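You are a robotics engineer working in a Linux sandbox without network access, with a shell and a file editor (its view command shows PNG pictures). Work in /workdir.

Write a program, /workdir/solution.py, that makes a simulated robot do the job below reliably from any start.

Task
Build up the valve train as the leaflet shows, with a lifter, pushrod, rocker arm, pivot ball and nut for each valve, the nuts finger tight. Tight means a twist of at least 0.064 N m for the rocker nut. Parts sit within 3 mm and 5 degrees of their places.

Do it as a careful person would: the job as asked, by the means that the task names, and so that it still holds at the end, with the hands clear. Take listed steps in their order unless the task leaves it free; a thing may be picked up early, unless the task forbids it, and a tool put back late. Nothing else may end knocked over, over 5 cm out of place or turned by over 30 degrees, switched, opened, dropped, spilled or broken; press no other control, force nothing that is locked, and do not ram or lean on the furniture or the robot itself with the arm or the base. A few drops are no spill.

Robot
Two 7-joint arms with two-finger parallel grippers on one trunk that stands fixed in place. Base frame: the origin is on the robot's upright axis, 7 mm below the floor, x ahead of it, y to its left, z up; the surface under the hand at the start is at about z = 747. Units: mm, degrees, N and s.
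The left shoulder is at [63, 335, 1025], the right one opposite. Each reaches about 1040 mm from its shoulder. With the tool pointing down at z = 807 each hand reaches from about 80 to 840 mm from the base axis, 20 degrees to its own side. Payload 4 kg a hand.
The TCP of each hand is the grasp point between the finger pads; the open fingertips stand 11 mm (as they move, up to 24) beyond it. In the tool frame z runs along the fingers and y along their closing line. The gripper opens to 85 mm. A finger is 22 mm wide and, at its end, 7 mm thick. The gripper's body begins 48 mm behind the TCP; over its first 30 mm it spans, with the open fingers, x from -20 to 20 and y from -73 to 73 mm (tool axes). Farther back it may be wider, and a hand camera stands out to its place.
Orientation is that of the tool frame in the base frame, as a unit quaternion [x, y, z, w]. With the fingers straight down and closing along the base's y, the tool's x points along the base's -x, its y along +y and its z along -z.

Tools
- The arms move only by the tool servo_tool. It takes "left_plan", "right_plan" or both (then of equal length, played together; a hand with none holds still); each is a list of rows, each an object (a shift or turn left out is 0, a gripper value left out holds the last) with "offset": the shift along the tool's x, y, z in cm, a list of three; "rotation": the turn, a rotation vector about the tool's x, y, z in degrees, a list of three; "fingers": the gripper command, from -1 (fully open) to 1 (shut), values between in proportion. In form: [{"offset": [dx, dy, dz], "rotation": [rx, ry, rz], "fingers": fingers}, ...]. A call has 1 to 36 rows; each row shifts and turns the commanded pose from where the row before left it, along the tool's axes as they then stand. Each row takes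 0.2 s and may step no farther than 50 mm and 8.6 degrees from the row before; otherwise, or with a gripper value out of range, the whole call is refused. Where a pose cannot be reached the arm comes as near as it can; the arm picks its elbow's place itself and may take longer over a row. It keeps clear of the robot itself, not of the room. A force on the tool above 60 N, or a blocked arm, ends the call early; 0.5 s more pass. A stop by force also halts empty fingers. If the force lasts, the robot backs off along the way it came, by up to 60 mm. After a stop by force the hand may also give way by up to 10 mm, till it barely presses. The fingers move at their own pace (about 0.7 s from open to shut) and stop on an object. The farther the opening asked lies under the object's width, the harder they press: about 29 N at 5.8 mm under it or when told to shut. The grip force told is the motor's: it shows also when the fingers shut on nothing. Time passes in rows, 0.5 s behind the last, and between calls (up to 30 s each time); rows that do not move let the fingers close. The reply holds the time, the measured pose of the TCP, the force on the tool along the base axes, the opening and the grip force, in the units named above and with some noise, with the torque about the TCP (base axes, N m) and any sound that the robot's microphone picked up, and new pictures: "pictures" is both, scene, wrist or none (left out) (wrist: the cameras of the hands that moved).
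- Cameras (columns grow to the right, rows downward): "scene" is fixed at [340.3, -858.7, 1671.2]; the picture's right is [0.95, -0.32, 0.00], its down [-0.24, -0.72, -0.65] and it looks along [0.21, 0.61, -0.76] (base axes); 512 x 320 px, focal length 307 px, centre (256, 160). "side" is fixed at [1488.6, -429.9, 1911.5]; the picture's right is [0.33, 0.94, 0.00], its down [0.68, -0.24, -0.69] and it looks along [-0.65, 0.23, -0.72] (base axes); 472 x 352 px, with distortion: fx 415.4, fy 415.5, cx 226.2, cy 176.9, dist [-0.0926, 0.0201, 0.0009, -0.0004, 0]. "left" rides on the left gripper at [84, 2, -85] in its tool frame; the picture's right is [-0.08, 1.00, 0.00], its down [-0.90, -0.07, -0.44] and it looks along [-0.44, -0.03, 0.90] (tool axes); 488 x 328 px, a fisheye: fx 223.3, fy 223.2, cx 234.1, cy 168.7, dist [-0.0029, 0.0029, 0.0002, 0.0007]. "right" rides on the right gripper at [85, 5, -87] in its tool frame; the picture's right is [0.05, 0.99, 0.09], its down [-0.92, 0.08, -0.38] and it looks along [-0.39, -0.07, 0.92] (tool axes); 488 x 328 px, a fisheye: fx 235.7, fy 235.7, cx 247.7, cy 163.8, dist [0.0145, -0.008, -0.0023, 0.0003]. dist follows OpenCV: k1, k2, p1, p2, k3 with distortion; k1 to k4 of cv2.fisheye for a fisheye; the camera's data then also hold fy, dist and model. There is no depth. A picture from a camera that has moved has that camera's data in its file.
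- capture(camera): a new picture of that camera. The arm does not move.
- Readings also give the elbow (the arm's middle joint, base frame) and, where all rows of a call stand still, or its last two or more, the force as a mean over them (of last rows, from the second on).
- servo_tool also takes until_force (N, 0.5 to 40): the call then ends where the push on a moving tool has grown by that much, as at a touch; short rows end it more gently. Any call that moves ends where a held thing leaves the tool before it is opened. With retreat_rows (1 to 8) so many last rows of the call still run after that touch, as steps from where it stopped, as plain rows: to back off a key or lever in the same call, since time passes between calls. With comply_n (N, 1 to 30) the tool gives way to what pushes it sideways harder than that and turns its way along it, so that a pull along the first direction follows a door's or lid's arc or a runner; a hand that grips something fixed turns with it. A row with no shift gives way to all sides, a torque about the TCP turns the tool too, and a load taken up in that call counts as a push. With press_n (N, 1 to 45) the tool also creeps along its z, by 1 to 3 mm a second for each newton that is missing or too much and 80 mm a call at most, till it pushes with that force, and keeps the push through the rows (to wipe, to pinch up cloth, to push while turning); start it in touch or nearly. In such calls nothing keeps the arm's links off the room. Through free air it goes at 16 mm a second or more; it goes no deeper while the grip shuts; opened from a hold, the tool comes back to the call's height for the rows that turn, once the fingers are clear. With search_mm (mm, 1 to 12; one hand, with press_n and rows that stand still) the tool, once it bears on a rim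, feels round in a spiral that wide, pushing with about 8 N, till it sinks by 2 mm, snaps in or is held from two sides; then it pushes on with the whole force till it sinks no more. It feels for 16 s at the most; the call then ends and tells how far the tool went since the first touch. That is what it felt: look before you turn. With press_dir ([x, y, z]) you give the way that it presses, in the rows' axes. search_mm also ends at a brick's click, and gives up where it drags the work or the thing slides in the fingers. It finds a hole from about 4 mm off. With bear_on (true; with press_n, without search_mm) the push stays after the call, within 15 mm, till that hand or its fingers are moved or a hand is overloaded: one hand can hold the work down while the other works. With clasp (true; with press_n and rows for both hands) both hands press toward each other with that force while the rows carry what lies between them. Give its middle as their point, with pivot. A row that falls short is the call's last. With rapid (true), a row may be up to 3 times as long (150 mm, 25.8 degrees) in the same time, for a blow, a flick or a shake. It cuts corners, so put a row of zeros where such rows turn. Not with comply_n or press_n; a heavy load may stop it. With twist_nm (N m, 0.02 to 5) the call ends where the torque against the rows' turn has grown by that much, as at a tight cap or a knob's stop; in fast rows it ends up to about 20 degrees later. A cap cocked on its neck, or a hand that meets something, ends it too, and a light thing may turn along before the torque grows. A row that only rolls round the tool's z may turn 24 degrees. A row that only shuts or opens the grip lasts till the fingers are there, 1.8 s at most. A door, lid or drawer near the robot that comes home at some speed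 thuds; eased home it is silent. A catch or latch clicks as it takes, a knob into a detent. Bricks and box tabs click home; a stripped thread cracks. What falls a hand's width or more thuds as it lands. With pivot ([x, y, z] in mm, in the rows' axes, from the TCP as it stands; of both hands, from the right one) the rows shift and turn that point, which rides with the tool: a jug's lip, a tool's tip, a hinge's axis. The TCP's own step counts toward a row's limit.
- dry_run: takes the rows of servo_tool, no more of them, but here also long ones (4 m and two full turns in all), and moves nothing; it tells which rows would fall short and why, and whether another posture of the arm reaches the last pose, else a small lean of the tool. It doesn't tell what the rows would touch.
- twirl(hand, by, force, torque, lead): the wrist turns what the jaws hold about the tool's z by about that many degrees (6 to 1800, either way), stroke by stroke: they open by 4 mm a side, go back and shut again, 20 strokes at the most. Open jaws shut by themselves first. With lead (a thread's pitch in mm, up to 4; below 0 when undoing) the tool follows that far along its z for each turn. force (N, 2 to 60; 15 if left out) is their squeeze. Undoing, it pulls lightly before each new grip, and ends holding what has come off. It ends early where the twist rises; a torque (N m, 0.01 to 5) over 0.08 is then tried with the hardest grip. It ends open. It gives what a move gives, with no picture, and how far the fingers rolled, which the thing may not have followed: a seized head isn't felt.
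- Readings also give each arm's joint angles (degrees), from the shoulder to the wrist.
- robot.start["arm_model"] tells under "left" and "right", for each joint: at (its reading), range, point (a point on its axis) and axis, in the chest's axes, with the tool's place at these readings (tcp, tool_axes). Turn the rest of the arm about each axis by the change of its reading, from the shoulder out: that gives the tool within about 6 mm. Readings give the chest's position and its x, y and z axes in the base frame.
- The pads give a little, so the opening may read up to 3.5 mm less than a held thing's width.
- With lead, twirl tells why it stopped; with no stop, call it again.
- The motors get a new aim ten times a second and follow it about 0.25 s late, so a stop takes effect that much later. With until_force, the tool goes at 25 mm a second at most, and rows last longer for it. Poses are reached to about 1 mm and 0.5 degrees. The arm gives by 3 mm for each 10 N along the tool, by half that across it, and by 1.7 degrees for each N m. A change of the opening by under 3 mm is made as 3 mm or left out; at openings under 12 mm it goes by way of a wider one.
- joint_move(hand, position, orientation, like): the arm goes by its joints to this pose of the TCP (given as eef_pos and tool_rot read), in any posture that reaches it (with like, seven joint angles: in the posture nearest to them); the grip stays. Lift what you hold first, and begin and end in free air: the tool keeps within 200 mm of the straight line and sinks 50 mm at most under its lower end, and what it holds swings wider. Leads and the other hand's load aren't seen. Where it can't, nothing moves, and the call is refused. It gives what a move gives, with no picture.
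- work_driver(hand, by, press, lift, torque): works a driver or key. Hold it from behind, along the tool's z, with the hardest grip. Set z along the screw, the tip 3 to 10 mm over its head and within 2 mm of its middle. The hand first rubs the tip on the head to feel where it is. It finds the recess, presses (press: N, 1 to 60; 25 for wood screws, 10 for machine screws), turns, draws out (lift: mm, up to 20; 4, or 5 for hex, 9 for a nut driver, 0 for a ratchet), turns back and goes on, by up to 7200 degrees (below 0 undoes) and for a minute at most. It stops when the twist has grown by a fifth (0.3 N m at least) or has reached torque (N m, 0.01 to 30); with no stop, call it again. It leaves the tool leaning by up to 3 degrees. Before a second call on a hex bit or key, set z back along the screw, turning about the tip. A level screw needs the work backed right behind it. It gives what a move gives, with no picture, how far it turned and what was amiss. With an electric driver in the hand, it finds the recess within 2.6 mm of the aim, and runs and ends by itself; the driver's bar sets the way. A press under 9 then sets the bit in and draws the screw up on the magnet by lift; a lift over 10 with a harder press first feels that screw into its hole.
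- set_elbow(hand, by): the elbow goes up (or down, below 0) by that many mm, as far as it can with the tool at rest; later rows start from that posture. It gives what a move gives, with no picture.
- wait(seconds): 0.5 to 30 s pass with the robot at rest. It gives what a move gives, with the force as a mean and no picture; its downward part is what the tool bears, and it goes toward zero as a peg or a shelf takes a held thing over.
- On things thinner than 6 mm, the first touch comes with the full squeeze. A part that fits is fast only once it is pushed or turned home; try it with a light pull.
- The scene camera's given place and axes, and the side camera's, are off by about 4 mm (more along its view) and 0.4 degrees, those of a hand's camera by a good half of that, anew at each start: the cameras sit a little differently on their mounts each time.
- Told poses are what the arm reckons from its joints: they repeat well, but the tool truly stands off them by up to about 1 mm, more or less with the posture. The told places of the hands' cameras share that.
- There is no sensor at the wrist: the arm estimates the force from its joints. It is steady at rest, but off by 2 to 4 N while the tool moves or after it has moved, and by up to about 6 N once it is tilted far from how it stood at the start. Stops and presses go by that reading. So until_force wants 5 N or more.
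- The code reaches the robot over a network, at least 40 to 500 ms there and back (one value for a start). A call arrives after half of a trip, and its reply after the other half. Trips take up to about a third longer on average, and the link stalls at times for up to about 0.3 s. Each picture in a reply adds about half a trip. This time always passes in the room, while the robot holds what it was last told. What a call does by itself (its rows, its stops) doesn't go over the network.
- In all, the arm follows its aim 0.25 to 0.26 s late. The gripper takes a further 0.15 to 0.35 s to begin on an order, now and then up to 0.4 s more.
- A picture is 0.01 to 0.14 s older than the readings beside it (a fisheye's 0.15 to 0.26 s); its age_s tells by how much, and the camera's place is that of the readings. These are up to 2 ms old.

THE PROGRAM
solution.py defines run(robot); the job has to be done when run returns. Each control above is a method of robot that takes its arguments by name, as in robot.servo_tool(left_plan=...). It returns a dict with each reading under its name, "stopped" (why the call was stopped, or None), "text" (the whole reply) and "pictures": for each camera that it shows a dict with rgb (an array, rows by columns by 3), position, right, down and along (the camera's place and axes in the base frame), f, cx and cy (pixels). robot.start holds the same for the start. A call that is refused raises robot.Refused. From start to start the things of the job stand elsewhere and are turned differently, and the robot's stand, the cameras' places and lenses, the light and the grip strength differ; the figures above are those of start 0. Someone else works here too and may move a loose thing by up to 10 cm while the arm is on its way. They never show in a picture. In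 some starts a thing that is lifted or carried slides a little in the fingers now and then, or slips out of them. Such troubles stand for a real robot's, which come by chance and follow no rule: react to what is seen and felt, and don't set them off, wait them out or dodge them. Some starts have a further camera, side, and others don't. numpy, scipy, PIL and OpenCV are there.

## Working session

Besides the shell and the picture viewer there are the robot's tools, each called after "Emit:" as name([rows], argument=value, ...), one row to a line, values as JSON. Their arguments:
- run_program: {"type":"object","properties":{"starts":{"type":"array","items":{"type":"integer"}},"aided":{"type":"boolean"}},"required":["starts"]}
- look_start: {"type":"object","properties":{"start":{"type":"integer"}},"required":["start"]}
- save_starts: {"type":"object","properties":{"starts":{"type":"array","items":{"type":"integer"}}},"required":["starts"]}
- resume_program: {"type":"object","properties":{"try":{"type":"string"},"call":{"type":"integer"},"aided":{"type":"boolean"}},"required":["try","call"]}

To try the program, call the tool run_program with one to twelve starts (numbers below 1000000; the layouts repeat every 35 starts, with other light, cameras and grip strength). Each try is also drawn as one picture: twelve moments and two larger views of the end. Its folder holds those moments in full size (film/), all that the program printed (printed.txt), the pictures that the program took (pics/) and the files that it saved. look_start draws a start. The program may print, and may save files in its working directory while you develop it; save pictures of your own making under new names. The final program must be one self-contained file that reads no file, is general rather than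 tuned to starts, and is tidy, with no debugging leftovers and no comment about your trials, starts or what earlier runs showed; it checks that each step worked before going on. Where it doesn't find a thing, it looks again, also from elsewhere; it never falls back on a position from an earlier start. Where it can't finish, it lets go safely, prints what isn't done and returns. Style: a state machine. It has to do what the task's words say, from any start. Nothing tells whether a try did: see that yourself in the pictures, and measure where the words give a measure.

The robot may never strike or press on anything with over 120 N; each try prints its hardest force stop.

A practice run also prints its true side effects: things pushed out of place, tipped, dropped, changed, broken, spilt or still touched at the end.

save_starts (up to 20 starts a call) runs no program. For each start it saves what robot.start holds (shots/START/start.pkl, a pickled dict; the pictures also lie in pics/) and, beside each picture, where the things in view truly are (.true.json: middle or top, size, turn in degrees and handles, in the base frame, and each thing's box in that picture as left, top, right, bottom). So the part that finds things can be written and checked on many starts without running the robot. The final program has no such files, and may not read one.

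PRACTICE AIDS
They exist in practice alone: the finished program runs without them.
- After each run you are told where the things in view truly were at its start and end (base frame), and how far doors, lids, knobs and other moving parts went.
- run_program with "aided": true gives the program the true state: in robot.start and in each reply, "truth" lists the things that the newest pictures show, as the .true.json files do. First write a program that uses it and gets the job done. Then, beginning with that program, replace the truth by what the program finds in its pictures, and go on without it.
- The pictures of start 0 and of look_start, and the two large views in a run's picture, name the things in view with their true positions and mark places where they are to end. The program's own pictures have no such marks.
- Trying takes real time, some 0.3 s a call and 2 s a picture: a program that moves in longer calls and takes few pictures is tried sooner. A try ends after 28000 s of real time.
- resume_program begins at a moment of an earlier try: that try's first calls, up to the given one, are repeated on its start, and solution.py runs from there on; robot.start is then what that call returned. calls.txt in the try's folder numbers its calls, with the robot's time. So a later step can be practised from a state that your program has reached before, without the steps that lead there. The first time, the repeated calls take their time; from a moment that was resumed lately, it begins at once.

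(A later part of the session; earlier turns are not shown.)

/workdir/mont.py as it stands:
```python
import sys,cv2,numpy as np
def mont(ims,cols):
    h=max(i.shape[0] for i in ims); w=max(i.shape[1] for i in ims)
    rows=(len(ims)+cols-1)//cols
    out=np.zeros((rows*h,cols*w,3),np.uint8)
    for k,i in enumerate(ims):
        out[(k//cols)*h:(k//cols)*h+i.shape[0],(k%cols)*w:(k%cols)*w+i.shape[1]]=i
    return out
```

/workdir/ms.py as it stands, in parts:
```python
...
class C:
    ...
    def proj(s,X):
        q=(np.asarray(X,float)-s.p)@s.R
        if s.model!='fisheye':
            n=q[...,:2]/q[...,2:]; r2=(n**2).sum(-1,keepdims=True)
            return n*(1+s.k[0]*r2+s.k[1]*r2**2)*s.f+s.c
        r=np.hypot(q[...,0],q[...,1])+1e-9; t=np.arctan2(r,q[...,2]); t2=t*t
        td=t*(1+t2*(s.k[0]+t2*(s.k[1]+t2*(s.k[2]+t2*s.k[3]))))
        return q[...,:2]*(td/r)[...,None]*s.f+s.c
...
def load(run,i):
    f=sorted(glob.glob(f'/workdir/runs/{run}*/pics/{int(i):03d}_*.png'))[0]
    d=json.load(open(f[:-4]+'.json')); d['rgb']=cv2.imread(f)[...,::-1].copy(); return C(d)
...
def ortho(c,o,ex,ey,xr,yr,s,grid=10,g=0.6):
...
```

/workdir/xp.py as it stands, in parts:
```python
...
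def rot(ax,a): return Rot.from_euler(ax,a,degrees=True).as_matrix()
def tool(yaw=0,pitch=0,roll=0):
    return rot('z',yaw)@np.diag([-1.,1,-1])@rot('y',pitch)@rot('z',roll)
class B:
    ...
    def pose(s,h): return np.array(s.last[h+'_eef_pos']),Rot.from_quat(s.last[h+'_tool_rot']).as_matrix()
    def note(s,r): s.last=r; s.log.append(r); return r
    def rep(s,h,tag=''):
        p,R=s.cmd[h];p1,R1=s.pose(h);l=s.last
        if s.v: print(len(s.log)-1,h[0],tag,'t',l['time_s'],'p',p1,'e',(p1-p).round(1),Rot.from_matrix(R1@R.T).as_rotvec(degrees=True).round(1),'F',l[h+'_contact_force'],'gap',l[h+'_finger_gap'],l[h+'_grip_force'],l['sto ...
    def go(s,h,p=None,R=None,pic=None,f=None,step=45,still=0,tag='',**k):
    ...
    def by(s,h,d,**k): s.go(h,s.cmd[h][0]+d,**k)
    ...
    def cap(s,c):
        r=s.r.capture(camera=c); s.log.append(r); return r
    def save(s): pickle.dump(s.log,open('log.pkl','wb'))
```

View /workdir/v/a.png

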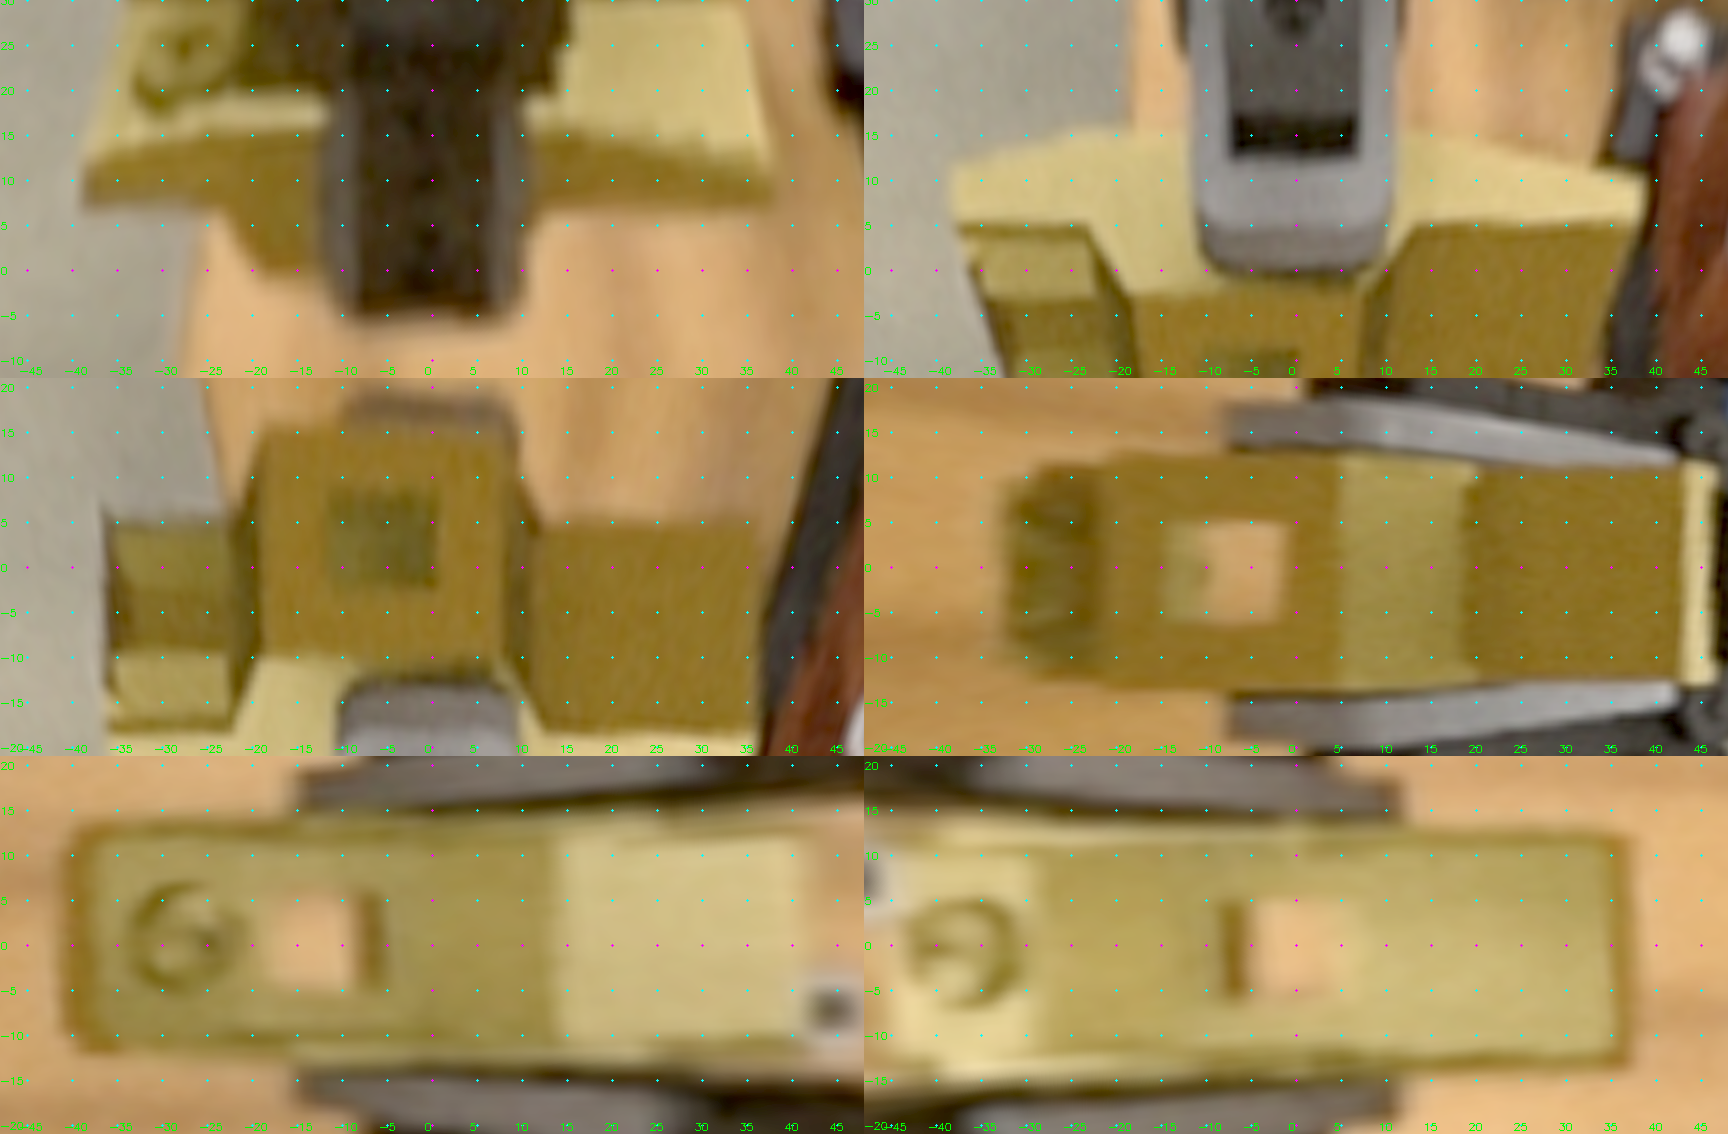

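```bash
cd /workdir; cat > m5.py <<'E'
from ms import *
for i in (21,22,24,27):
    k=load('004',i)
    im=ortho(k,[540,-577,755],[1,0,0],[0,1,0],(-30,30),(-30,30),4,0,1); m=im.max(-1)<75
    ys,xs=np.nonzero(m); P=np.c_[xs/4-30+540,30-ys/4-577]; w,v=np.linalg.eigh(np.cov(P.T))
    im=ortho(k,[481,-587,758],[1,0,0],[0,1,0],(-15,15),(-15,15),4,0,1).astype(float); m=im[...,0]>.7*im[...,2]
    ys,xs=np.nonzero(m); Q=np.c_[xs/4-15,15-ys/4].mean(0)
    print(P.mean(0),np.degrees(np.arctan2(v[1,1],v[0,1])),Q,P.mean(0)-Q)
E
python3 m5.py
```

```text
[ 527.26 -575.24] 65.06322489704372 [-0.78  1.78] [ 528.05 -577.02]
[ 528.72 -573.41] 78.56917200480726 [1.6 4.5] [ 527.12 -577.91]
[ 532.35 -574.64] 71.12834133752207 [5.31 3.49] [ 527.04 -578.13]
[ 526.14 -576.29] 66.98546050033922 [-1.9   0.16] [ 528.04 -576.45]
```

```bash
cd /workdir; cat > solution.py <<'E'
import sys; sys.path.insert(0,'/workdir')
from xp import *
def run(robot):
    sys.stdout=open('out.txt','w')
    robot.start=robot.wait(seconds=.5)
    b=B(robot); h='right'; L='left'
    o=np.array([617.36,-161.16,747]); yaw=2.3; RE=rot('z',yaw)
    E=lambda *p:o+RE@p
    def T(n,i):
        t=[t for t in b.last['truth'] if n in t['name']][i]; print('   TRUTH',n,t['centre'],RE.T@(t['centre']-o),t['yaw'],t['tilt'],t['foot_top_z']); return np.array(t['centre'])
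    g=lambda w:1-w/42.5
    Z=np.array([0,0,1.])
    def tw(**k):
        b.note(robot.twirl(hand=h,**k)); b.cmd[h]=b.pose(h); b.rep(h,'twirl'); print([l for l in b.last['text'].split('\n') if not l.startswith(('left_','chest','right_e','right_c','right_f','right_g','time'))]); b.cap(L)
    try:
        b.go(h,E(5.5,81.5,257),tool(180+yaw),still=2)
        b.by(h,-Z*45,step=1.5,until_force=5); T('rocker',1); b.cap(L)
        b.go(h,f=g(36),still=2); T('rocker',1); b.cap(L)
        b.by(h,Z*60,pic='wrist'); T('rocker',1); T('pushrod',3); b.cap(L)
        p=T('ball',0)
        b.go(h,p+Z*280,tool(180)); p=T('ball',0); b.go(h,p+Z*50); p=T('ball',0); b.go(h,p+Z*50,pic='wrist'); b.go(h,p+Z*20,step=10,still=2); b.go(h,f=1,pic='wrist'); b.by(h,Z*280,step=25,pic='wrist')
        b.go(h,E(0,81.5,227+26+3),tool(180+yaw),step=25,still=2,pic='wrist'); b.cap(L); T('ball',0)
        b.by(h,-Z*16,step=1,until_force=5); T('ball',0); b.cap(L)
        if b.last['stopped']:
            b.go(h,still=3,press_n=6,search_mm=3); print(b.last['text'][-400:]); T('ball',0)
        b.go(h,f=g(30),still=2); T('ball',0)
        b.by(h,Z*60,pic='wrist'); T('ball',0); T('rocker',1); b.cap(L)
        c=np.array([527.5,-577.3,755]); a=rot('z',68)[:,0]
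        R=tool(248,50); corner=R@[-11,0,24]
        p=c-Z*7.5-corner-a*5
        b.go(h,[450,-400,1050]); b.go(h,p+Z*80,R,f=g(35),pic='wrist'); b.go(h,p+Z*10,step=15,still=2,pic='wrist'); b.go(h,p-Z*5,step=1,until_force=5); b.by(h,Z*1.5,still=1); b.go(h,f=1,pic='wrist')
        p,R=b.pose(h); ct=R.T@(c-p); print('in tool',ct)
        b.by(h,Z*60,pic='wrist')
        R2=tool(248,-40); c2=np.array([420,-540,759])
        b.go(h,c2-R2@ct+Z*60,R2);b.go(h,c2-R2@ct+Z*5,step=15,still=1); b.by(h,-Z*10,step=1,until_force=5,pic='wrist')
        p,R=b.pose(h); c2=p+R@ct; print('stood',c2)
        b.go(h,f=g(30),still=2,pic='wrist'); b.by(h,Z*50); b.go(h,c2+Z*60,tool(158),still=2,pic='wrist')
        b.go(h,c2+Z*22,step=10,still=2,pic='wrist'); b.go(h,f=1,pic='wrist'); b.by(h,Z*280,step=25,pic='wrist')
        b.go(h,E(0,81.5,227+34+4),tool(180+yaw),step=25,still=2,pic='wrist'); b.cap(L)
        b.by(h,-Z*30,step=1,until_force=5); b.cap(L)
        b.go(h,still=3,press_n=6,search_mm=3); print(b.last['text'][-400:]); b.cap(L)
        tw(by=720,lead=1.06,torque=.1)
        tw(by=1800,lead=1.06,torque=.1)
    finally: b.save(); sys.stdout.flush()
E
tail -2 runs/008*/calls.txt
```

```text
38 81.0 s servo_tool
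39 81.4 s capture
```

Emit:
resume_program(try="008_start0", call=38, aided=true)

```text
start 0: the program ran to its end; ended at 297 s after 48 calls; force stops 0; side effects: the hand isn't clear of vt nut3; picture: runs/009_start0/film.png
truly, at the start (base frame, mm): hydraulic lifter middle [613.0, 186.0, 782.0], turned -143.0 degrees; pushrod middle [677.0, 194.0, 827.0], turned -115.0 degrees; pressed rocker arm middle [465.0, -449.0, 757.0], turned -131.0 degrees; pivot ball middle [438.0, -351.0, 753.0], turned 163.0 degrees; hydraulic lifter middle [486.0, -66.0, 772.0], turned -49.0 degrees; pushrod middle [656.0, 149.0, 827.0], turned -115.0 degrees; pressed rocker arm middle [425.0, -227.0, 756.0], turned -39.0 degrees; pivot ball middle [481.0, -587.0, 753.0], turned -159.0 degrees; hydraulic lifter middle [680.0, 291.0, 772.0], turned 44.0 degrees; pushrod middle [635.0, 104.0, 827.0], turned -115.0 degrees; pressed rocker arm middle [622.0, -608.0, 756.0], turned -109.0 degrees; pivot ball middle [705.0, -620.0, 753.0], turned 98.0 degrees; hydraulic lifter middle [546.0, 312.0, 772.0], turned -84.0 degrees; pushrod middle [614.0, 59.0, 827.0], turned -115.0 degrees; pressed rocker arm middle [835.0, -436.0, 756.0], turned -11.0 degrees; pivot ball middle [805.0, -181.0, 753.0], turned -176.0 degrees
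truly, at the end (base frame, mm): hydraulic lifter middle [613.0, 186.0, 782.0], turned -143.0 degrees; pushrod middle [677.0, 194.0, 827.0], turned -115.0 degrees; pressed rocker arm middle [465.0, -449.0, 757.0], turned -131.0 degrees; pivot ball middle [615.0, -81.0, 952.0], turned 161.0 degrees; hydraulic lifter middle [555.0, -83.0, 800.0], turned -50.0 degrees; pushrod middle [656.0, 149.0, 827.0], turned -115.0 degrees; pressed rocker arm middle [620.0, -80.0, 953.0], turned -88.0 degrees; pivot ball middle [481.0, -587.0, 753.0], turned -159.0 degrees; hydraulic lifter middle [680.0, 291.0, 772.0], turned 44.0 degrees; pushrod middle [635.0, 104.0, 827.0], turned -115.0 degrees; pressed rocker arm middle [622.0, -608.0, 756.0], turned -109.0 degrees; pivot ball middle [705.0, -620.0, 753.0], turned 98.0 degrees; hydraulic lifter middle [546.0, 312.0, 772.0], turned -84.0 degrees; pushrod middle [573.0, -82.0, 885.0], turned -107.0 degrees; pressed rocker arm middle [835.0, -436.0, 756.0], turned -11.0 degrees; pivot ball middle [805.0, -181.0, 753.0], turned -176.0 degrees
```

```bash
cd /workdir; sed -E 's/ e \[[^]]*\] \[[^]]*\]//' runs/009*/out.txt | grep -v '^left_\|^chest\|^right_' | cut -c1-400; ls runs/009*/pics/*.png | xargs -n1 basename | tr '\n' ' '
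```

```text
1 r  t 83.8 p [ 619.5  -78.8 1004. ] F [0.4, -1.8, -1.0] gap 26.0 28.5 
2 r  t 89.6 p [619.7 -79.7 971.4] F [0.4, -2.3, 1.3] gap 26.0 28.8 stopped in row 25 (right hand): the force on the tool changed by as much as was asked; the commanded pose now lies on the row's line, as far along as the tool got
   TRUTH rocker [620.0, -80.0, 953.0] [  5.89  80.99 206.  ] -88.0 1 [944.0, 962.0]
4 r  t 91.8 p [619.6 -79.4 971.5] F [0.4, -1.0, 0.8] gap 36.1 0.0 
   TRUTH rocker [620.0, -80.0, 953.0] [  5.89  80.99 206.  ] -88.0 1 [944.0, 962.0]
6 r  t 93.5 p [ 619.9  -79.4 1031.9] F [1.5, -1.1, 0.4] gap 36.1 0.1 
   TRUTH rocker [620.0, -80.0, 953.0] [  5.89  80.99 206.  ] -88.0 1 [944.0, 962.0]
   TRUTH pushrod [573.0, -82.0, 885.0] [-41.15  80.88 138.  ] -107.0 16 [816.0, 953.0]
   TRUTH ball [438.0, -351.0, 753.0] [-186.83 -182.49    6.  ] 163.0 0 [747.0, 758.0]
8 r  t 97.2 p [ 437.4 -349.  1034.1] F [-0.4, -1.4, -0.7] gap 36.1 0.1 
   TRUTH ball [438.0, -351.0, 753.0] [-186.83 -182.49    6.  ] 163.0 0 [747.0, 758.0]
9 r  t 99.9 p [ 436.3 -349.7  803.8] F [0.6, -0.2, 0.8] gap 36.1 0.1 
   TRUTH ball [438.0, -351.0, 753.0] [-186.83 -182.49    6.  ] 163.0 0 [747.0, 758.0]
10 r  t 100.9 p [ 436.3 -349.6  803.8] F [0.6, 0.0, 0.8] gap 36.1 0.1 
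11 r  t 102.8 p [ 435.6 -349.3  773.8] F [0.7, -0.5, 0.9] gap 36.1 0.2 
12 r  t 104.2 p [ 435.8 -349.2  774.1] F [0.7, 0.0, 1.1] gap 18.0 28.4 
13 r  t 108.3 p [ 438.1 -349.3 1052.2] F [0.3, -1.0, 0.0] gap 18.0 28.3 
14 r  t 112.5 p [ 613.9  -79.5 1002.7] F [-1.2, -2.4, 1.9] gap 18.0 28.5 
   TRUTH ball [616.0, -79.0, 981.0] [  1.94  82.15 234.  ] 160.0 0 [976.0, 987.0]
16 r  t 114.9 p [ 614.   -79.8 1002.6] F [0.5, -2.1, 1.1] gap 18.0 29.0 stopped in row 5 (right hand): the force on the tool changed by as much as was asked; the commanded pose now lies on the row's line, as far along as the tool got
   TRUTH ball [616.0, -80.0, 981.0] [  1.9   81.15 234.  ] 160.0 0 [976.0, 987.0]
18 r  t 119.0 p [613.5 -80.4 986.3] F [0.7, -1.1, 1.9] gap 18.0 29.1 stopped in row 4 (right hand): it sank and bears again, or is held from two sides; the commanded pose is now the measured one
.3, -14.5]
right joints allow a turn about the tool's z of: [180.0, -210.0]
the right tool went since the first touch: [-0.4, -0.8, -16.3]
stopped in row 4 (right hand): it sank and bears again, or is held from two sides; the commanded pose is now the measured one
   TRUTH ball [616.0, -80.0, 965.0] [  1.9   81.15 218.  ] 160.0 0 [959.0, 970.0]
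19 r  t 120.7 p [613.4 -80.4 986.3] F [0.7, -0.8, 1.2] gap 29.9 0.1 
   TRUTH ball [615.0, -81.0, 952.0] [  0.86  80.19 205.  ] 161.0 1 [947.0, 958.0]
20 r  t 121.9 p [ 613.3  -80.1 1046. ] F [0.1, -1.6, -1.6] gap 29.9 0.1 
   TRUTH ball [615.0, -81.0, 952.0] [  0.86  80.19 205.  ] 161.0 1 [947.0, 958.0]
   TRUTH rocker [620.0, -80.0, 953.0] [  5.89  80.99 206.  ] -88.0 1 [944.0, 962.0]
22 r  t 125.6 p [ 449.9 -400.  1049.6] F [0.8, -0.5, 0.1] gap 29.9 0.0 
23 r  t 128.7 p [ 521.2 -591.9  851.8] F [2.3, -2.1, 1.4] gap 35.2 0.0 
24 r  t 131.8 p [ 521.3 -592.9  781.6] F [2.4, -2.4, 1.8] gap 35.2 0.0 
25 r  t 135.8 p [ 521.3 -593.6  770.5] F [1.9, -2.2, 3.9] gap 35.2 0.0 stopped in row 15 (right hand): the force on the tool changed by as much as was asked; the commanded pose now lies on the row's line, as far along as the tool got
26 r  t 137.0 p [ 521.1 -593.5  771.5] F [2.1, -2.0, 2.1] gap 35.2 0.0 
27 r  t 138.4 p [ 521.1 -593.5  771.5] F [2.0, -1.9, 1.6] gap 18.5 28.4 
in tool [-1.35 -0.15 23.95]
28 r  t 139.7 p [ 520.7 -593.6  831.9] F [2.9, -2.6, -1.1] gap 18.5 28.4 
29 r  t 143.2 p [ 426.  -524.9  837. ] F [0.9, -0.6, -0.5] gap 18.5 28.8 
30 r  t 145.0 p [ 425.7 -525.4  781.9] F [-0.4, -1.5, 1.3] gap 18.5 28.1 
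31 r  t 147.1 p [ 425.6 -525.1  779. ] F [-1.4, -0.1, 1.6] gap 18.5 28.6 stopped in row 6 (right hand): the force on the tool changed by as much as was asked; the commanded pose now lies on the row's line, as far along as the tool got
stood [ 419.33 -540.15  761.4 ]
32 r  t 149.0 p [ 425.6 -525.2  779. ] F [-1.3, -0.3, 1.1] gap 30.4 0.0 
33 r  t 150.4 p [ 425.2 -525.1  829.4] F [-0.3, 0.1, -0.5] gap 30.4 0.1 
34 r  t 154.2 p [ 419.2 -540.3  821.3] F [0.7, 0.4, 0.3] gap 30.4 0.1 
35 r  t 156.3 p [ 419.1 -539.9  783.8] F [-0.2, -1.1, 0.9] gap 30.4 0.1 
36 r  t 158.0 p [ 419.2 -540.   784. ] F [-0.1, -0.8, 0.6] gap 16.1 28.9 
37 r  t 161.5 p [ 419.1 -538.8 1063.5] F [0.8, -0.6, -0.4] gap 16.1 28.4 
38 r  t 167.0 p [ 612.4  -77.8 1012.5] F [0.5, -1.1, 3.4] gap 16.1 28.9 
40 r  t 169.5 p [ 612.1  -78.3 1012.5] F [0.2, -1.4, 1.9] gap 16.1 28.6 stopped in row 5 (right hand): the force on the tool changed by as much as was asked; the commanded pose now lies on the row's line, as far along as the tool got
42 r  t 175.5 p [ 614.5  -80.5 1003.9] F [1.3, -0.9, 1.5] gap 16.1 28.5 stopped in row 4 (right hand): it sank and bears again, or is held from two sides; the commanded pose is now the measured one
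87.8, -17.3]
right joints allow a turn about the tool's z of: [170.0, -210.0]
the right tool went since the first touch: [2.0, -2.6, -8.7]
stopped in row 4 (right hand): it sank and bears again, or is held from two sides; the commanded pose is now the measured one
44 r twirl t 234.0 p [ 615.4  -80.6 1001.3] F [1.7, -1.0, -0.5] gap 25.3 0.0 
['right_tool_rot: [1.0, 0.016, 0.009, 0.002]', 'right_mean force: [1.76, -1.34, -0.45]', 'right_moment: [0.12, 0.19, 0.05]', 'right_joint angles: [25.4, 43.6, 2.7, 49.8, -1.3, 85.8, -21.6]', 'fingers rolled: 720.0', 'strokes: 6']
46 r twirl t 296.0 p [615.  -80.6 998.4] F [1.3, -1.2, 0.1] gap 25.3 0.0 
['right_tool_rot: [-0.273, 0.962, -0.007, 0.006]', 'right_mean force: [1.5, -1.23, -0.05]', 'right_moment: [0.08, 0.26, 0.05]', 'right_joint angles: [36.7, 45.4, 31.3, 50.7, -20.9, 87.8, -161.4]', 'fingers rolled: 870.0', 'strokes: 6']
051_right.png 057_left.png 059_left.png 060_right.png 061_left.png 065_right.png 068_right.png 069_right.png 071_right.png 072_left.png 075_left.png 078_right.png 080_left.png 082_right.png 084_right.png 088_right.png 089_right.png 093_right.png 094_right.png 096_right.png 098_right.png 099_right.png 100_right.png 101_right.png 103_left.png 105_left.png 107_left.png 110_left.png 113_left.png 
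```

```bash
cd /workdir; cat > crop.py <<'E'
import sys
from ms import *
# crop.py out scale cols run id:x,y,z:half ...  (x,y,z may be 'tcp')
ims=[]
for a in sys.argv[5:]:
    i,p,h=a.split(':'); k=load(sys.argv[4],i); h=int(h)
    uv=k.proj([float(v) for v in p.split(',')]) if p!='tcp' else np.array([244,225])
    im=cv2.getRectSubPix(k.rgb[...,::-1].copy(),(2*h,2*h),(float(uv[0]),float(uv[1])))
    n=int(sys.argv[2]); im=cv2.resize(im,(n,n),interpolation=cv2.INTER_CUBIC); im=(255*(im/255.)**.6).astype(np.uint8)
    cv2.putText(im,i,(3,18),0,.6,(0,255,255),2); ims.append(im)
cv2.imwrite(sys.argv[1],mont(ims,int(sys.argv[3])))
E
P=615,-80,965; python3 crop.py v/a.png 360 5 009 59:$P:45 80:$P:45 103:$P:45 107:$P:45 113:$P:45 71:tcp:50 89:tcp:50 94:tcp:50 98:419,-540,765:50 101:tcp:50
```

```text
(no output)
```

View /workdir/v/a.png

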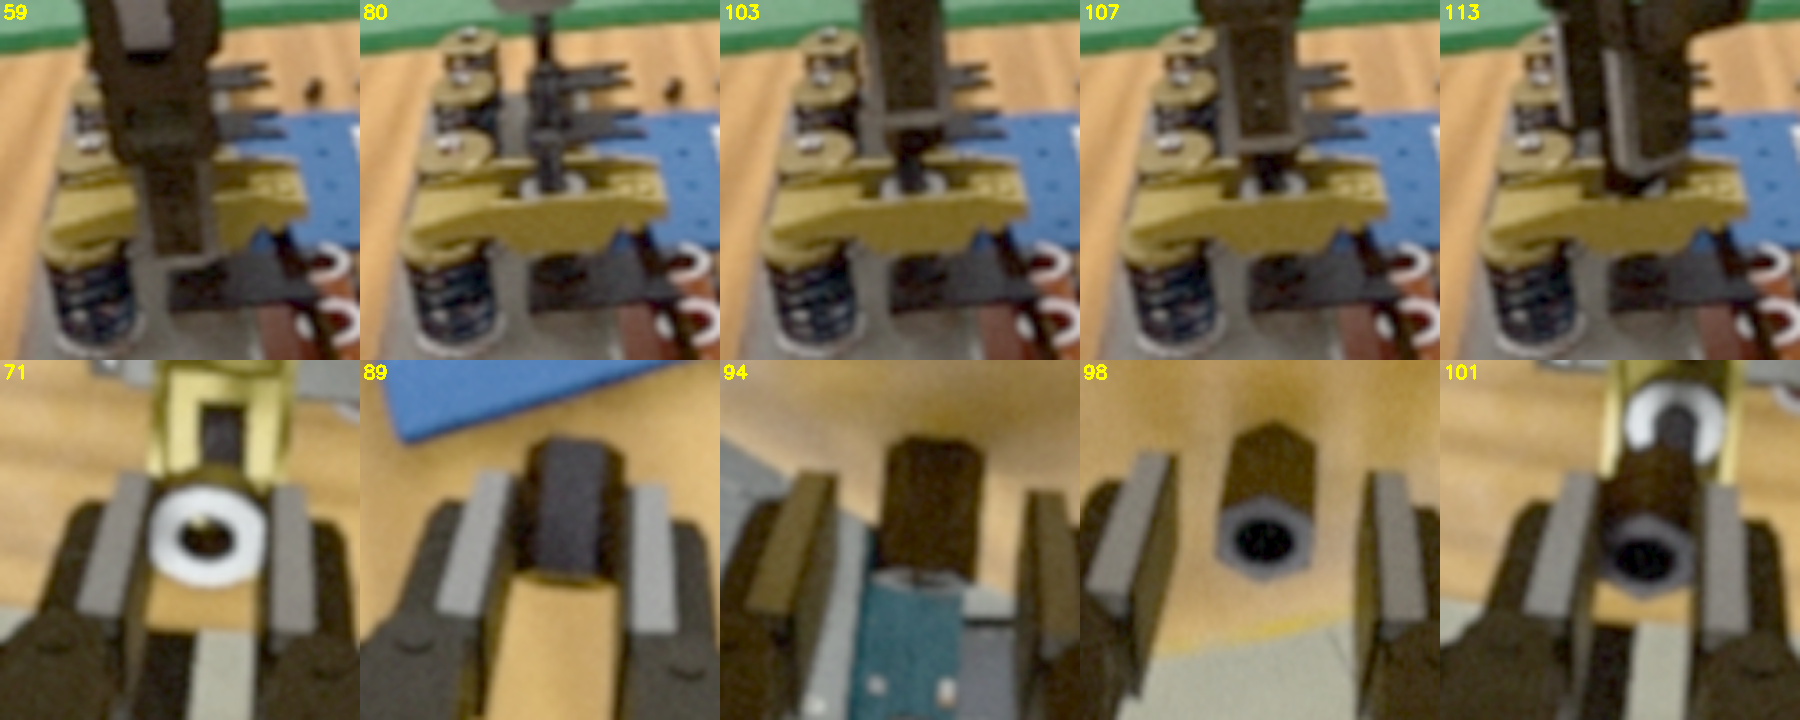

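```bash
cd /workdir; cat > solution.py <<'E'
import sys; sys.path.insert(0,'/workdir')
from xp import *
def run(robot):
    sys.stdout=open('out.txt','w')
    robot.start=robot.wait(seconds=.5)
    b=B(robot); h='right'; L='left'; b.v=False
    g=lambda w:1-w/42.5
    Z=np.array([0,0,1.])
    def say(t): l=b.last; print(t,l['time_s'],l['right_eef_pos'],'F',l['right_contact_force'],'M',l['right_moment'],'gap',l['right_finger_gap'],l['right_grip_force'],'j7',l['right_joint angles'][6],l['stopped'],{k:v for k,v in l.items() if not k.startswith(('left','right','chest','text','pict','truth','time','stop'))})
    def tw(**k):
        b.note(robot.twirl(hand=h,**k)); b.cmd[h]=b.pose(h); say('twirl %s'%k)
    def top():
        p=b.cmd[h][0]
        b.go(h,[p[0],p[1],1020]); b.go(h,f=g(9),still=2); b.by(h,-Z*20,step=1,until_force=5); print('TOP',b.pose(h)[0][2]-24.4-747)
        b.go(h,[p[0],p[1],1020]); b.go(h,f=g(26),still=2); b.go(h,p,step=10)
    def roll(a,st=23,**k):
        n=int(np.ceil(abs(a)/st)); b.note(robot.servo_tool(right_plan=[dict(rotation=[0,0,a/n])]*n,**k)); p,R=b.cmd[h]; b.cmd[h]=(p,R@rot('z',a))
        if b.last['stopped']: b.cmd[h]=(p,b.pose(h)[1])
        say('roll %d'%a)
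    try:
        top()
        for i in range(7):
            roll(-(b.last['right_joint angles'][6]*-1+138.6))
            b.go(h,f=1); say('shut')
            roll(300,twist_nm=.12); st=b.last['stopped']
            b.go(h,f=g(26)); say('open'); top()
            if st: break
        tw(by=120,lead=1.06,torque=.12); top()
        tw(by=120,lead=1.06,torque=.12); top()
        tw(by=120,torque=.2); top()
        b.cap(L)
    finally: b.save(); sys.stdout.flush()
E
tail -2 runs/009*/calls.txt
```

```text
85 296.0 s twirl
86 296.3 s capture
```

Emit:
resume_program(try="009_start0", call=85, aided=true)

```text
start 0: the program ran to its end; ended at 396 s after 39 calls; force stops 0; side effects: the hand isn't clear of vt nut3; picture: runs/010_start0/film.png
truly, at the start (base frame, mm): hydraulic lifter middle [613.0, 186.0, 782.0], turned -143.0 degrees; pushrod middle [677.0, 194.0, 827.0], turned -115.0 degrees; pressed rocker arm middle [465.0, -449.0, 757.0], turned -131.0 degrees; pivot ball middle [438.0, -351.0, 753.0], turned 163.0 degrees; hydraulic lifter middle [486.0, -66.0, 772.0], turned -49.0 degrees; pushrod middle [656.0, 149.0, 827.0], turned -115.0 degrees; pressed rocker arm middle [425.0, -227.0, 756.0], turned -39.0 degrees; pivot ball middle [481.0, -587.0, 753.0], turned -159.0 degrees; hydraulic lifter middle [680.0, 291.0, 772.0], turned 44.0 degrees; pushrod middle [635.0, 104.0, 827.0], turned -115.0 degrees; pressed rocker arm middle [622.0, -608.0, 756.0], turned -109.0 degrees; pivot ball middle [705.0, -620.0, 753.0], turned 98.0 degrees; hydraulic lifter middle [546.0, 312.0, 772.0], turned -84.0 degrees; pushrod middle [614.0, 59.0, 827.0], turned -115.0 degrees; pressed rocker arm middle [835.0, -436.0, 756.0],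 turned -11.0 degrees; pivot ball middle [805.0, -181.0, 753.0], turned -176.0 degrees
truly, at the end (base frame, mm): hydraulic lifter middle [613.0, 186.0, 782.0], turned -143.0 degrees; pushrod middle [677.0, 194.0, 827.0], turned -115.0 degrees; pressed rocker arm middle [465.0, -449.0, 757.0], turned -131.0 degrees; pivot ball middle [615.0, -81.0, 952.0], turned 161.0 degrees; hydraulic lifter middle [555.0, -83.0, 800.0], turned -50.0 degrees; pushrod middle [656.0, 149.0, 827.0], turned -115.0 degrees; pressed rocker arm middle [620.0, -80.0, 953.0], turned -88.0 degrees; pivot ball middle [481.0, -587.0, 753.0], turned -159.0 degrees; hydraulic lifter middle [680.0, 291.0, 772.0], turned 44.0 degrees; pushrod middle [635.0, 104.0, 827.0], turned -115.0 degrees; pressed rocker arm middle [622.0, -608.0, 756.0], turned -109.0 degrees; pivot ball middle [705.0, -620.0, 753.0], turned 98.0 degrees; hydraulic lifter middle [546.0, 312.0, 772.0], turned -84.0 degrees; pushrod middle [573.0, -82.0, 885.0], turned -107.0 degrees; pressed rocker arm middle [835.0, -436.0, 756.0], turned -11.0 degrees; pivot ball middle [805.0, -181.0, 753.0], turned -176.0 degrees
```

```bash
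cd /workdir; cat runs/010*/out.txt | cut -c1-400
```

```text
TOP 237.39999999999998
roll -300 313.8 [615.6, -80.9, 998.2] F [0.5, -1.2, 0.4] M [0.12, 0.07, -0.03] gap 26.4 0.0 j7 107.7 None {}
shut 315.4 [615.7, -80.7, 998.0] F [1.2, 0.2, 0.3] M [0.15, -0.02, 0.0] gap 16.1 29.1 j7 107.6 None {}
roll 300 316.6 [615.8, -80.8, 997.9] F [0.0, -1.3, 0.3] M [0.1, -0.17, 0.16] gap 16.1 29.2 j7 97.7 stopped in row 2 (right hand): the torque grew by the amount asked; the commanded pose is now the measured one {}
open 318.0 [615.7, -80.8, 997.9] F [-0.4, -1.9, -0.2] M [0.13, -0.06, 0.18] gap 26.0 0.0 j7 97.7 None {}
TOP 237.5
twirl {'by': 120, 'lead': 1.06, 'torque': 0.12} 337.6 [614.4, -80.7, 996.9] F [1.1, -1.7, 0.1] M [0.18, 0.16, 0.15] gap 25.3 0.0 j7 -9.9 None {'fingers rolled': 120.0, 'strokes': 2}
TOP 237.0
twirl {'by': 120, 'lead': 1.06, 'torque': 0.12} 356.9 [615.2, -79.6, 996.1] F [0.0, -2.2, 0.2] M [0.04, -0.04, 0.15] gap 25.3 0.0 j7 -119.5 None {'fingers rolled': 120.0, 'strokes': 2}
TOP 236.39999999999998
twirl {'by': 120, 'torque': 0.2} 384.0 [615.1, -80.4, 995.2] F [0.2, -0.6, 0.5] M [-0.09, 0.08, 0.2] gap 25.3 0.1 j7 -119.3 None {'fingers rolled': 120.0, 'strokes': 2}
TOP 235.80000000000007
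```

```bash
cd /workdir; python3 - <<'E'
s=open('solution.py').read()
i=s.index('    try:\n')
s=s[:i]+'''    try:
        roll(-240); b.go(h,f=1); say('shut')
        roll(-30); roll(10)
        for i in range(3): roll(20)
        roll(240,st=12,twist_nm=.12)
        b.go(h,still=2); say('rest')
        for i in range(3): roll(2)
        b.go(h,f=g(26)); say('open'); top()
        tw(by=120,lead=1.5,torque=.1); top()
        tw(by=120,lead=1.5,torque=.15); top()
        print(b.last['text'][-300:])
        b.go(h,f=1); say('shut')
        for i in range(5): roll(-2)
        roll(-170); b.go(h,f=g(26)); top()
        tw(by=360,lead=1.5,torque=.12); top()
        b.go(h,f=1); say('shut')
        for i in range(3): roll(2)
        for i in range(8): roll(-2)
    finally: b.save(); sys.stdout.flush()
'''
open('solution.py','w').write(s)
E
tail -1 runs/010*/calls.txt
```

```text
124 395.7 s capture
```

Emit:
resume_program(try="010_start0", call=123)

```text
start 0: the program ran to its end; ended at 538 s after 67 calls; force stops 0; side effects: vt nut3 is still touched; picture: runs/011_start0/film.png
truly, at the start (base frame, mm): hydraulic lifter middle [613.0, 186.0, 782.0], turned -143.0 degrees; pushrod middle [677.0, 194.0, 827.0], turned -115.0 degrees; pressed rocker arm middle [465.0, -449.0, 757.0], turned -131.0 degrees; pivot ball middle [438.0, -351.0, 753.0], turned 163.0 degrees; hydraulic lifter middle [486.0, -66.0, 772.0], turned -49.0 degrees; pushrod middle [656.0, 149.0, 827.0], turned -115.0 degrees; pressed rocker arm middle [425.0, -227.0, 756.0], turned -39.0 degrees; pivot ball middle [481.0, -587.0, 753.0], turned -159.0 degrees; hydraulic lifter middle [680.0, 291.0, 772.0], turned 44.0 degrees; pushrod middle [635.0, 104.0, 827.0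], turned -115.0 degrees; pressed rocker arm middle [622.0, -608.0, 756.0], turned -109.0 degrees; pivot ball middle [705.0, -620.0, 753.0], turned 98.0 degrees; hydraulic lifter middle [546.0, 312.0, 772.0], turned -84.0 degrees; pushrod middle [614.0, 59.0, 827.0], turned -115.0 degrees; pressed rocker arm middle [835.0, -436.0, 756.0], turned -11.0 degrees; pivot ball middle [805.0, -181.0, 753.0], turned -176.0 degrees
truly, at the end (base frame, mm): hydraulic lifter middle [613.0, 186.0, 782.0], turned -143.0 degrees; pushrod middle [677.0, 194.0, 827.0], turned -115.0 degrees; pressed rocker arm middle [465.0, -449.0, 757.0], turned -131.0 degrees; pivot ball middle [615.0, -81.0, 952.0], turned 161.0 degrees; hydraulic lifter middle [555.0, -83.0, 800.0], turned -50.0 degrees; pushrod middle [656.0, 149.0, 827.0], turned -115.0 degrees; pressed rocker arm middle [620.0, -80.0, 953.0], turned -88.0 degrees; pivot ball middle [481.0, -587.0, 753.0], turned -159.0 degrees; hydraulic lifter middle [680.0, 291.0, 772.0], turned 44.0 degrees; pushrod middle [635.0, 104.0, 827.0], turned -115.0 degrees; pressed rocker arm middle [622.0, -608.0, 756.0], turned -109.0 degrees; pivot ball middle [705.0, -620.0, 753.0], turned 98.0 degrees; hydraulic lifter middle [546.0, 312.0, 772.0], turned -84.0 degrees; pushrod middle [573.0, -82.0, 885.0], turned -107.0 degrees; pressed rocker arm middle [835.0, -436.0, 756.0], turned -11.0 degrees; pivot ball middle [805.0, -181.0, 753.0], turned -176.0 degrees
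```

```bash
cd /workdir; cat runs/011*/out.txt | cut -c1-400
```

```text
roll -240 401.4 [615.2, -80.8, 995.5] F [0.7, -2.2, -0.2] M [0.16, 0.04, 0.02] gap 26.4 0.1 j7 97.5 None {}
shut 403.0 [614.7, -80.2, 994.6] F [-0.5, -2.5, -0.4] M [0.12, 0.07, 0.05] gap 16.1 28.8 j7 97.6 None {}
roll -30 404.4 [614.6, -80.5, 994.7] F [-1.6, -1.2, 0.8] M [-0.05, 0.24, 0.16] gap 16.1 28.4 j7 124.9 None {}
roll 10 405.4 [614.7, -80.3, 994.7] F [-2.4, -0.9, 1.0] M [-0.17, 0.0, 0.14] gap 16.1 28.6 j7 115.9 None {}
roll 20 406.4 [614.7, -80.1, 994.6] F [-1.7, -1.7, 1.1] M [0.11, 0.07, 0.14] gap 16.1 28.6 j7 100.6 None {}
roll 20 407.5 [614.9, -80.3, 994.5] F [1.4, -2.3, -0.6] M [0.11, 0.17, 0.33] gap 16.7 28.3 j7 86.1 None {}
roll 20 409.3 [615.0, -80.1, 994.4] F [1.0, -1.5, 0.2] M [0.09, 0.13, 0.22] gap 18.5 28.8 j7 71.0 None {}
roll 240 411.3 [615.6, -79.6, 995.2] F [0.8, -2.3, -0.9] M [0.21, -0.01, 0.23] gap 16.1 28.4 j7 39.3 stopped in row 5 (right hand): the torque grew by the amount asked; the commanded pose is now the measured one {}
rest 413.5 [615.6, -79.6, 995.2] F [0.9, -1.7, 1.3] M [0.22, 0.05, 0.28] gap 16.1 28.3 j7 39.3 None {}
roll 2 414.4 [615.6, -79.7, 995.2] F [0.8, -1.8, 2.2] M [0.15, 0.06, 0.58] gap 16.5 28.9 j7 38.2 None {}
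roll 2 415.5 [615.7, -79.8, 995.1] F [0.3, -2.1, 2.4] M [0.21, -0.07, 0.54] gap 16.5 29.0 j7 36.2 None {}
roll 2 416.5 [615.6, -80.0, 995.1] F [0.7, -2.1, 2.8] M [0.2, 0.07, 0.53] gap 16.7 28.4 j7 34.3 None {}
open 417.7 [615.6, -80.1, 994.0] F [1.9, -1.5, -0.6] M [0.11, 0.27, 0.21] gap 26.0 0.0 j7 33.6 None {}
TOP 235.80000000000007
twirl {'by': 120, 'lead': 1.5, 'torque': 0.1} 441.3 [615.1, -79.9, 994.6] F [0.1, -1.3, 1.1] M [0.03, -0.12, 0.13] gap 25.5 0.0 j7 34.4 the twist at the wrist rose to the torque asked for {'fingers rolled': 0.0, 'strokes': 2}
TOP 235.89999999999998
twirl {'by': 120, 'lead': 1.5, 'torque': 0.15} 463.8 [615.5, -79.8, 994.5] F [0.1, -1.1, 1.1] M [0.01, -0.02, 0.21] gap 25.5 0.2 j7 34.7 the twist at the wrist rose to the torque asked for {'fingers rolled': 0.0, 'strokes': 2}
TOP 235.60000000000002
inger_gap: 26.4
right_grip_force: 0.1
right_joint angles: [23.8, 44.8, -1.6, 48.8, 1.8, 86.4, 34.6]
right_elbow: [333.3, -214.9, 1323.2]
right joints allow a turn about the tool's z of: [230.0, -150.0]
chest position: [0.1, 0.0, 1024.7]
chest axes: [[1.0, 0.0, 0.0], [0.0, 1.0, 0.0], [0.0, 0.0, 1.0]]
shut 476.5 [615.8, -79.7, 994.6] F [1.7, -0.7, 0.5] M [0.04, 0.13, 0.22] gap 16.7 29.0 j7 34.7 None {}
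roll -2 477.5 [615.8, -79.7, 994.6] F [1.8, 0.0, 0.4] M [-0.08, 0.24, 0.34] gap 16.5 28.5 j7 36.7 None {}
roll -2 478.5 [615.8, -79.6, 994.6] F [0.7, -0.3, 1.1] M [-0.03, 0.12, 0.34] gap 16.5 28.5 j7 38.2 None {}
roll -2 479.4 [615.8, -79.6, 994.6] F [0.7, -0.9, 0.5] M [0.08, 0.15, 0.23] gap 16.1 28.7 j7 39.8 None {}
roll -2 480.4 [615.7, -79.7, 994.6] F [0.4, -0.5, 0.5] M [0.02, 0.21, 0.19] gap 16.1 28.8 j7 41.8 None {}
roll -2 481.4 [615.7, -79.7, 994.6] F [1.5, -0.7, 0.7] M [0.03, 0.35, 0.14] gap 16.1 28.6 j7 43.7 None {}
roll -170 485.8 [614.7, -81.5, 995.1] F [-7.4, -3.5, 1.8] M [0.01, 0.04, 0.02] gap 16.1 28.5 j7 176.0 None {}
TOP 236.5
twirl {'by': 360, 'lead': 1.5, 'torque': 0.12} 514.1 [615.3, -81.0, 988.5] F [0.3, -1.6, -0.1] M [0.15, 0.0, 0.17] gap 25.3 0.0 j7 72.3 the twist at the wrist rose to the torque asked for {'fingers rolled': 148.0, 'strokes': 3}
TOP 235.89999999999998
shut 527.3 [616.1, -81.6, 988.0] F [1.8, -0.3, 1.5] M [0.2, -0.17, 0.31] gap 16.1 28.7 j7 72.8 None {}
roll 2 528.3 [616.0, -81.6, 988.0] F [0.8, -1.7, 1.0] M [0.16, -0.14, 0.62] gap 16.1 28.7 j7 71.6 None {}
roll 2 529.3 [615.8, -81.3, 988.1] F [0.5, -1.3, 1.5] M [0.16, -0.01, 0.71] gap 16.5 28.7 j7 69.7 None {}
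roll 2 530.2 [615.8, -81.4, 988.0] F [0.7, -1.6, 1.9] M [0.2, 0.06, 0.59] gap 16.7 29.1 j7 67.7 None {}
roll -2 531.2 [615.9, -81.6, 988.0] F [-0.3, -1.6, 1.0] M [0.17, -0.11, 0.26] gap 16.5 28.7 j7 69.2 None {}
roll -2 532.2 [615.9, -81.5, 988.0] F [0.9, -1.7, 1.2] M [0.17, 0.05, 0.16] gap 16.5 28.9 j7 71.0 None {}
roll -2 533.2 [615.9, -81.5, 988.1] F [0.4, -1.5, 0.9] M [0.16, 0.08, 0.11] gap 16.1 28.7 j7 72.3 None {}
roll -2 534.2 [616.0, -81.5, 988.1] F [-0.1, -1.5, 1.4] M [0.19, 0.0, 0.12] gap 16.1 28.7 j7 74.2 None {}
roll -2 535.2 [616.0, -81.5, 988.1] F [0.9, -1.8, 0.5] M [0.21, 0.1, 0.11] gap 16.1 28.3 j7 76.3 None {}
roll -2 536.1 [616.0, -81.4, 988.1] F [0.6, -1.0, 1.1] M [0.1, 0.05, 0.13] gap 16.1 28.9 j7 78.3 None {}
roll -2 537.1 [616.0, -81.4, 988.1] F [1.9, -0.7, 1.5] M [0.06, -0.07, 0.07] gap 16.1 29.2 j7 80.3 None {}
roll -2 538.1 [616.1, -81.4, 988.1] F [2.2, -1.1, -0.1] M [0.06, 0.0, 0.04] gap 16.1 28.6 j7 82.2 None {}
```

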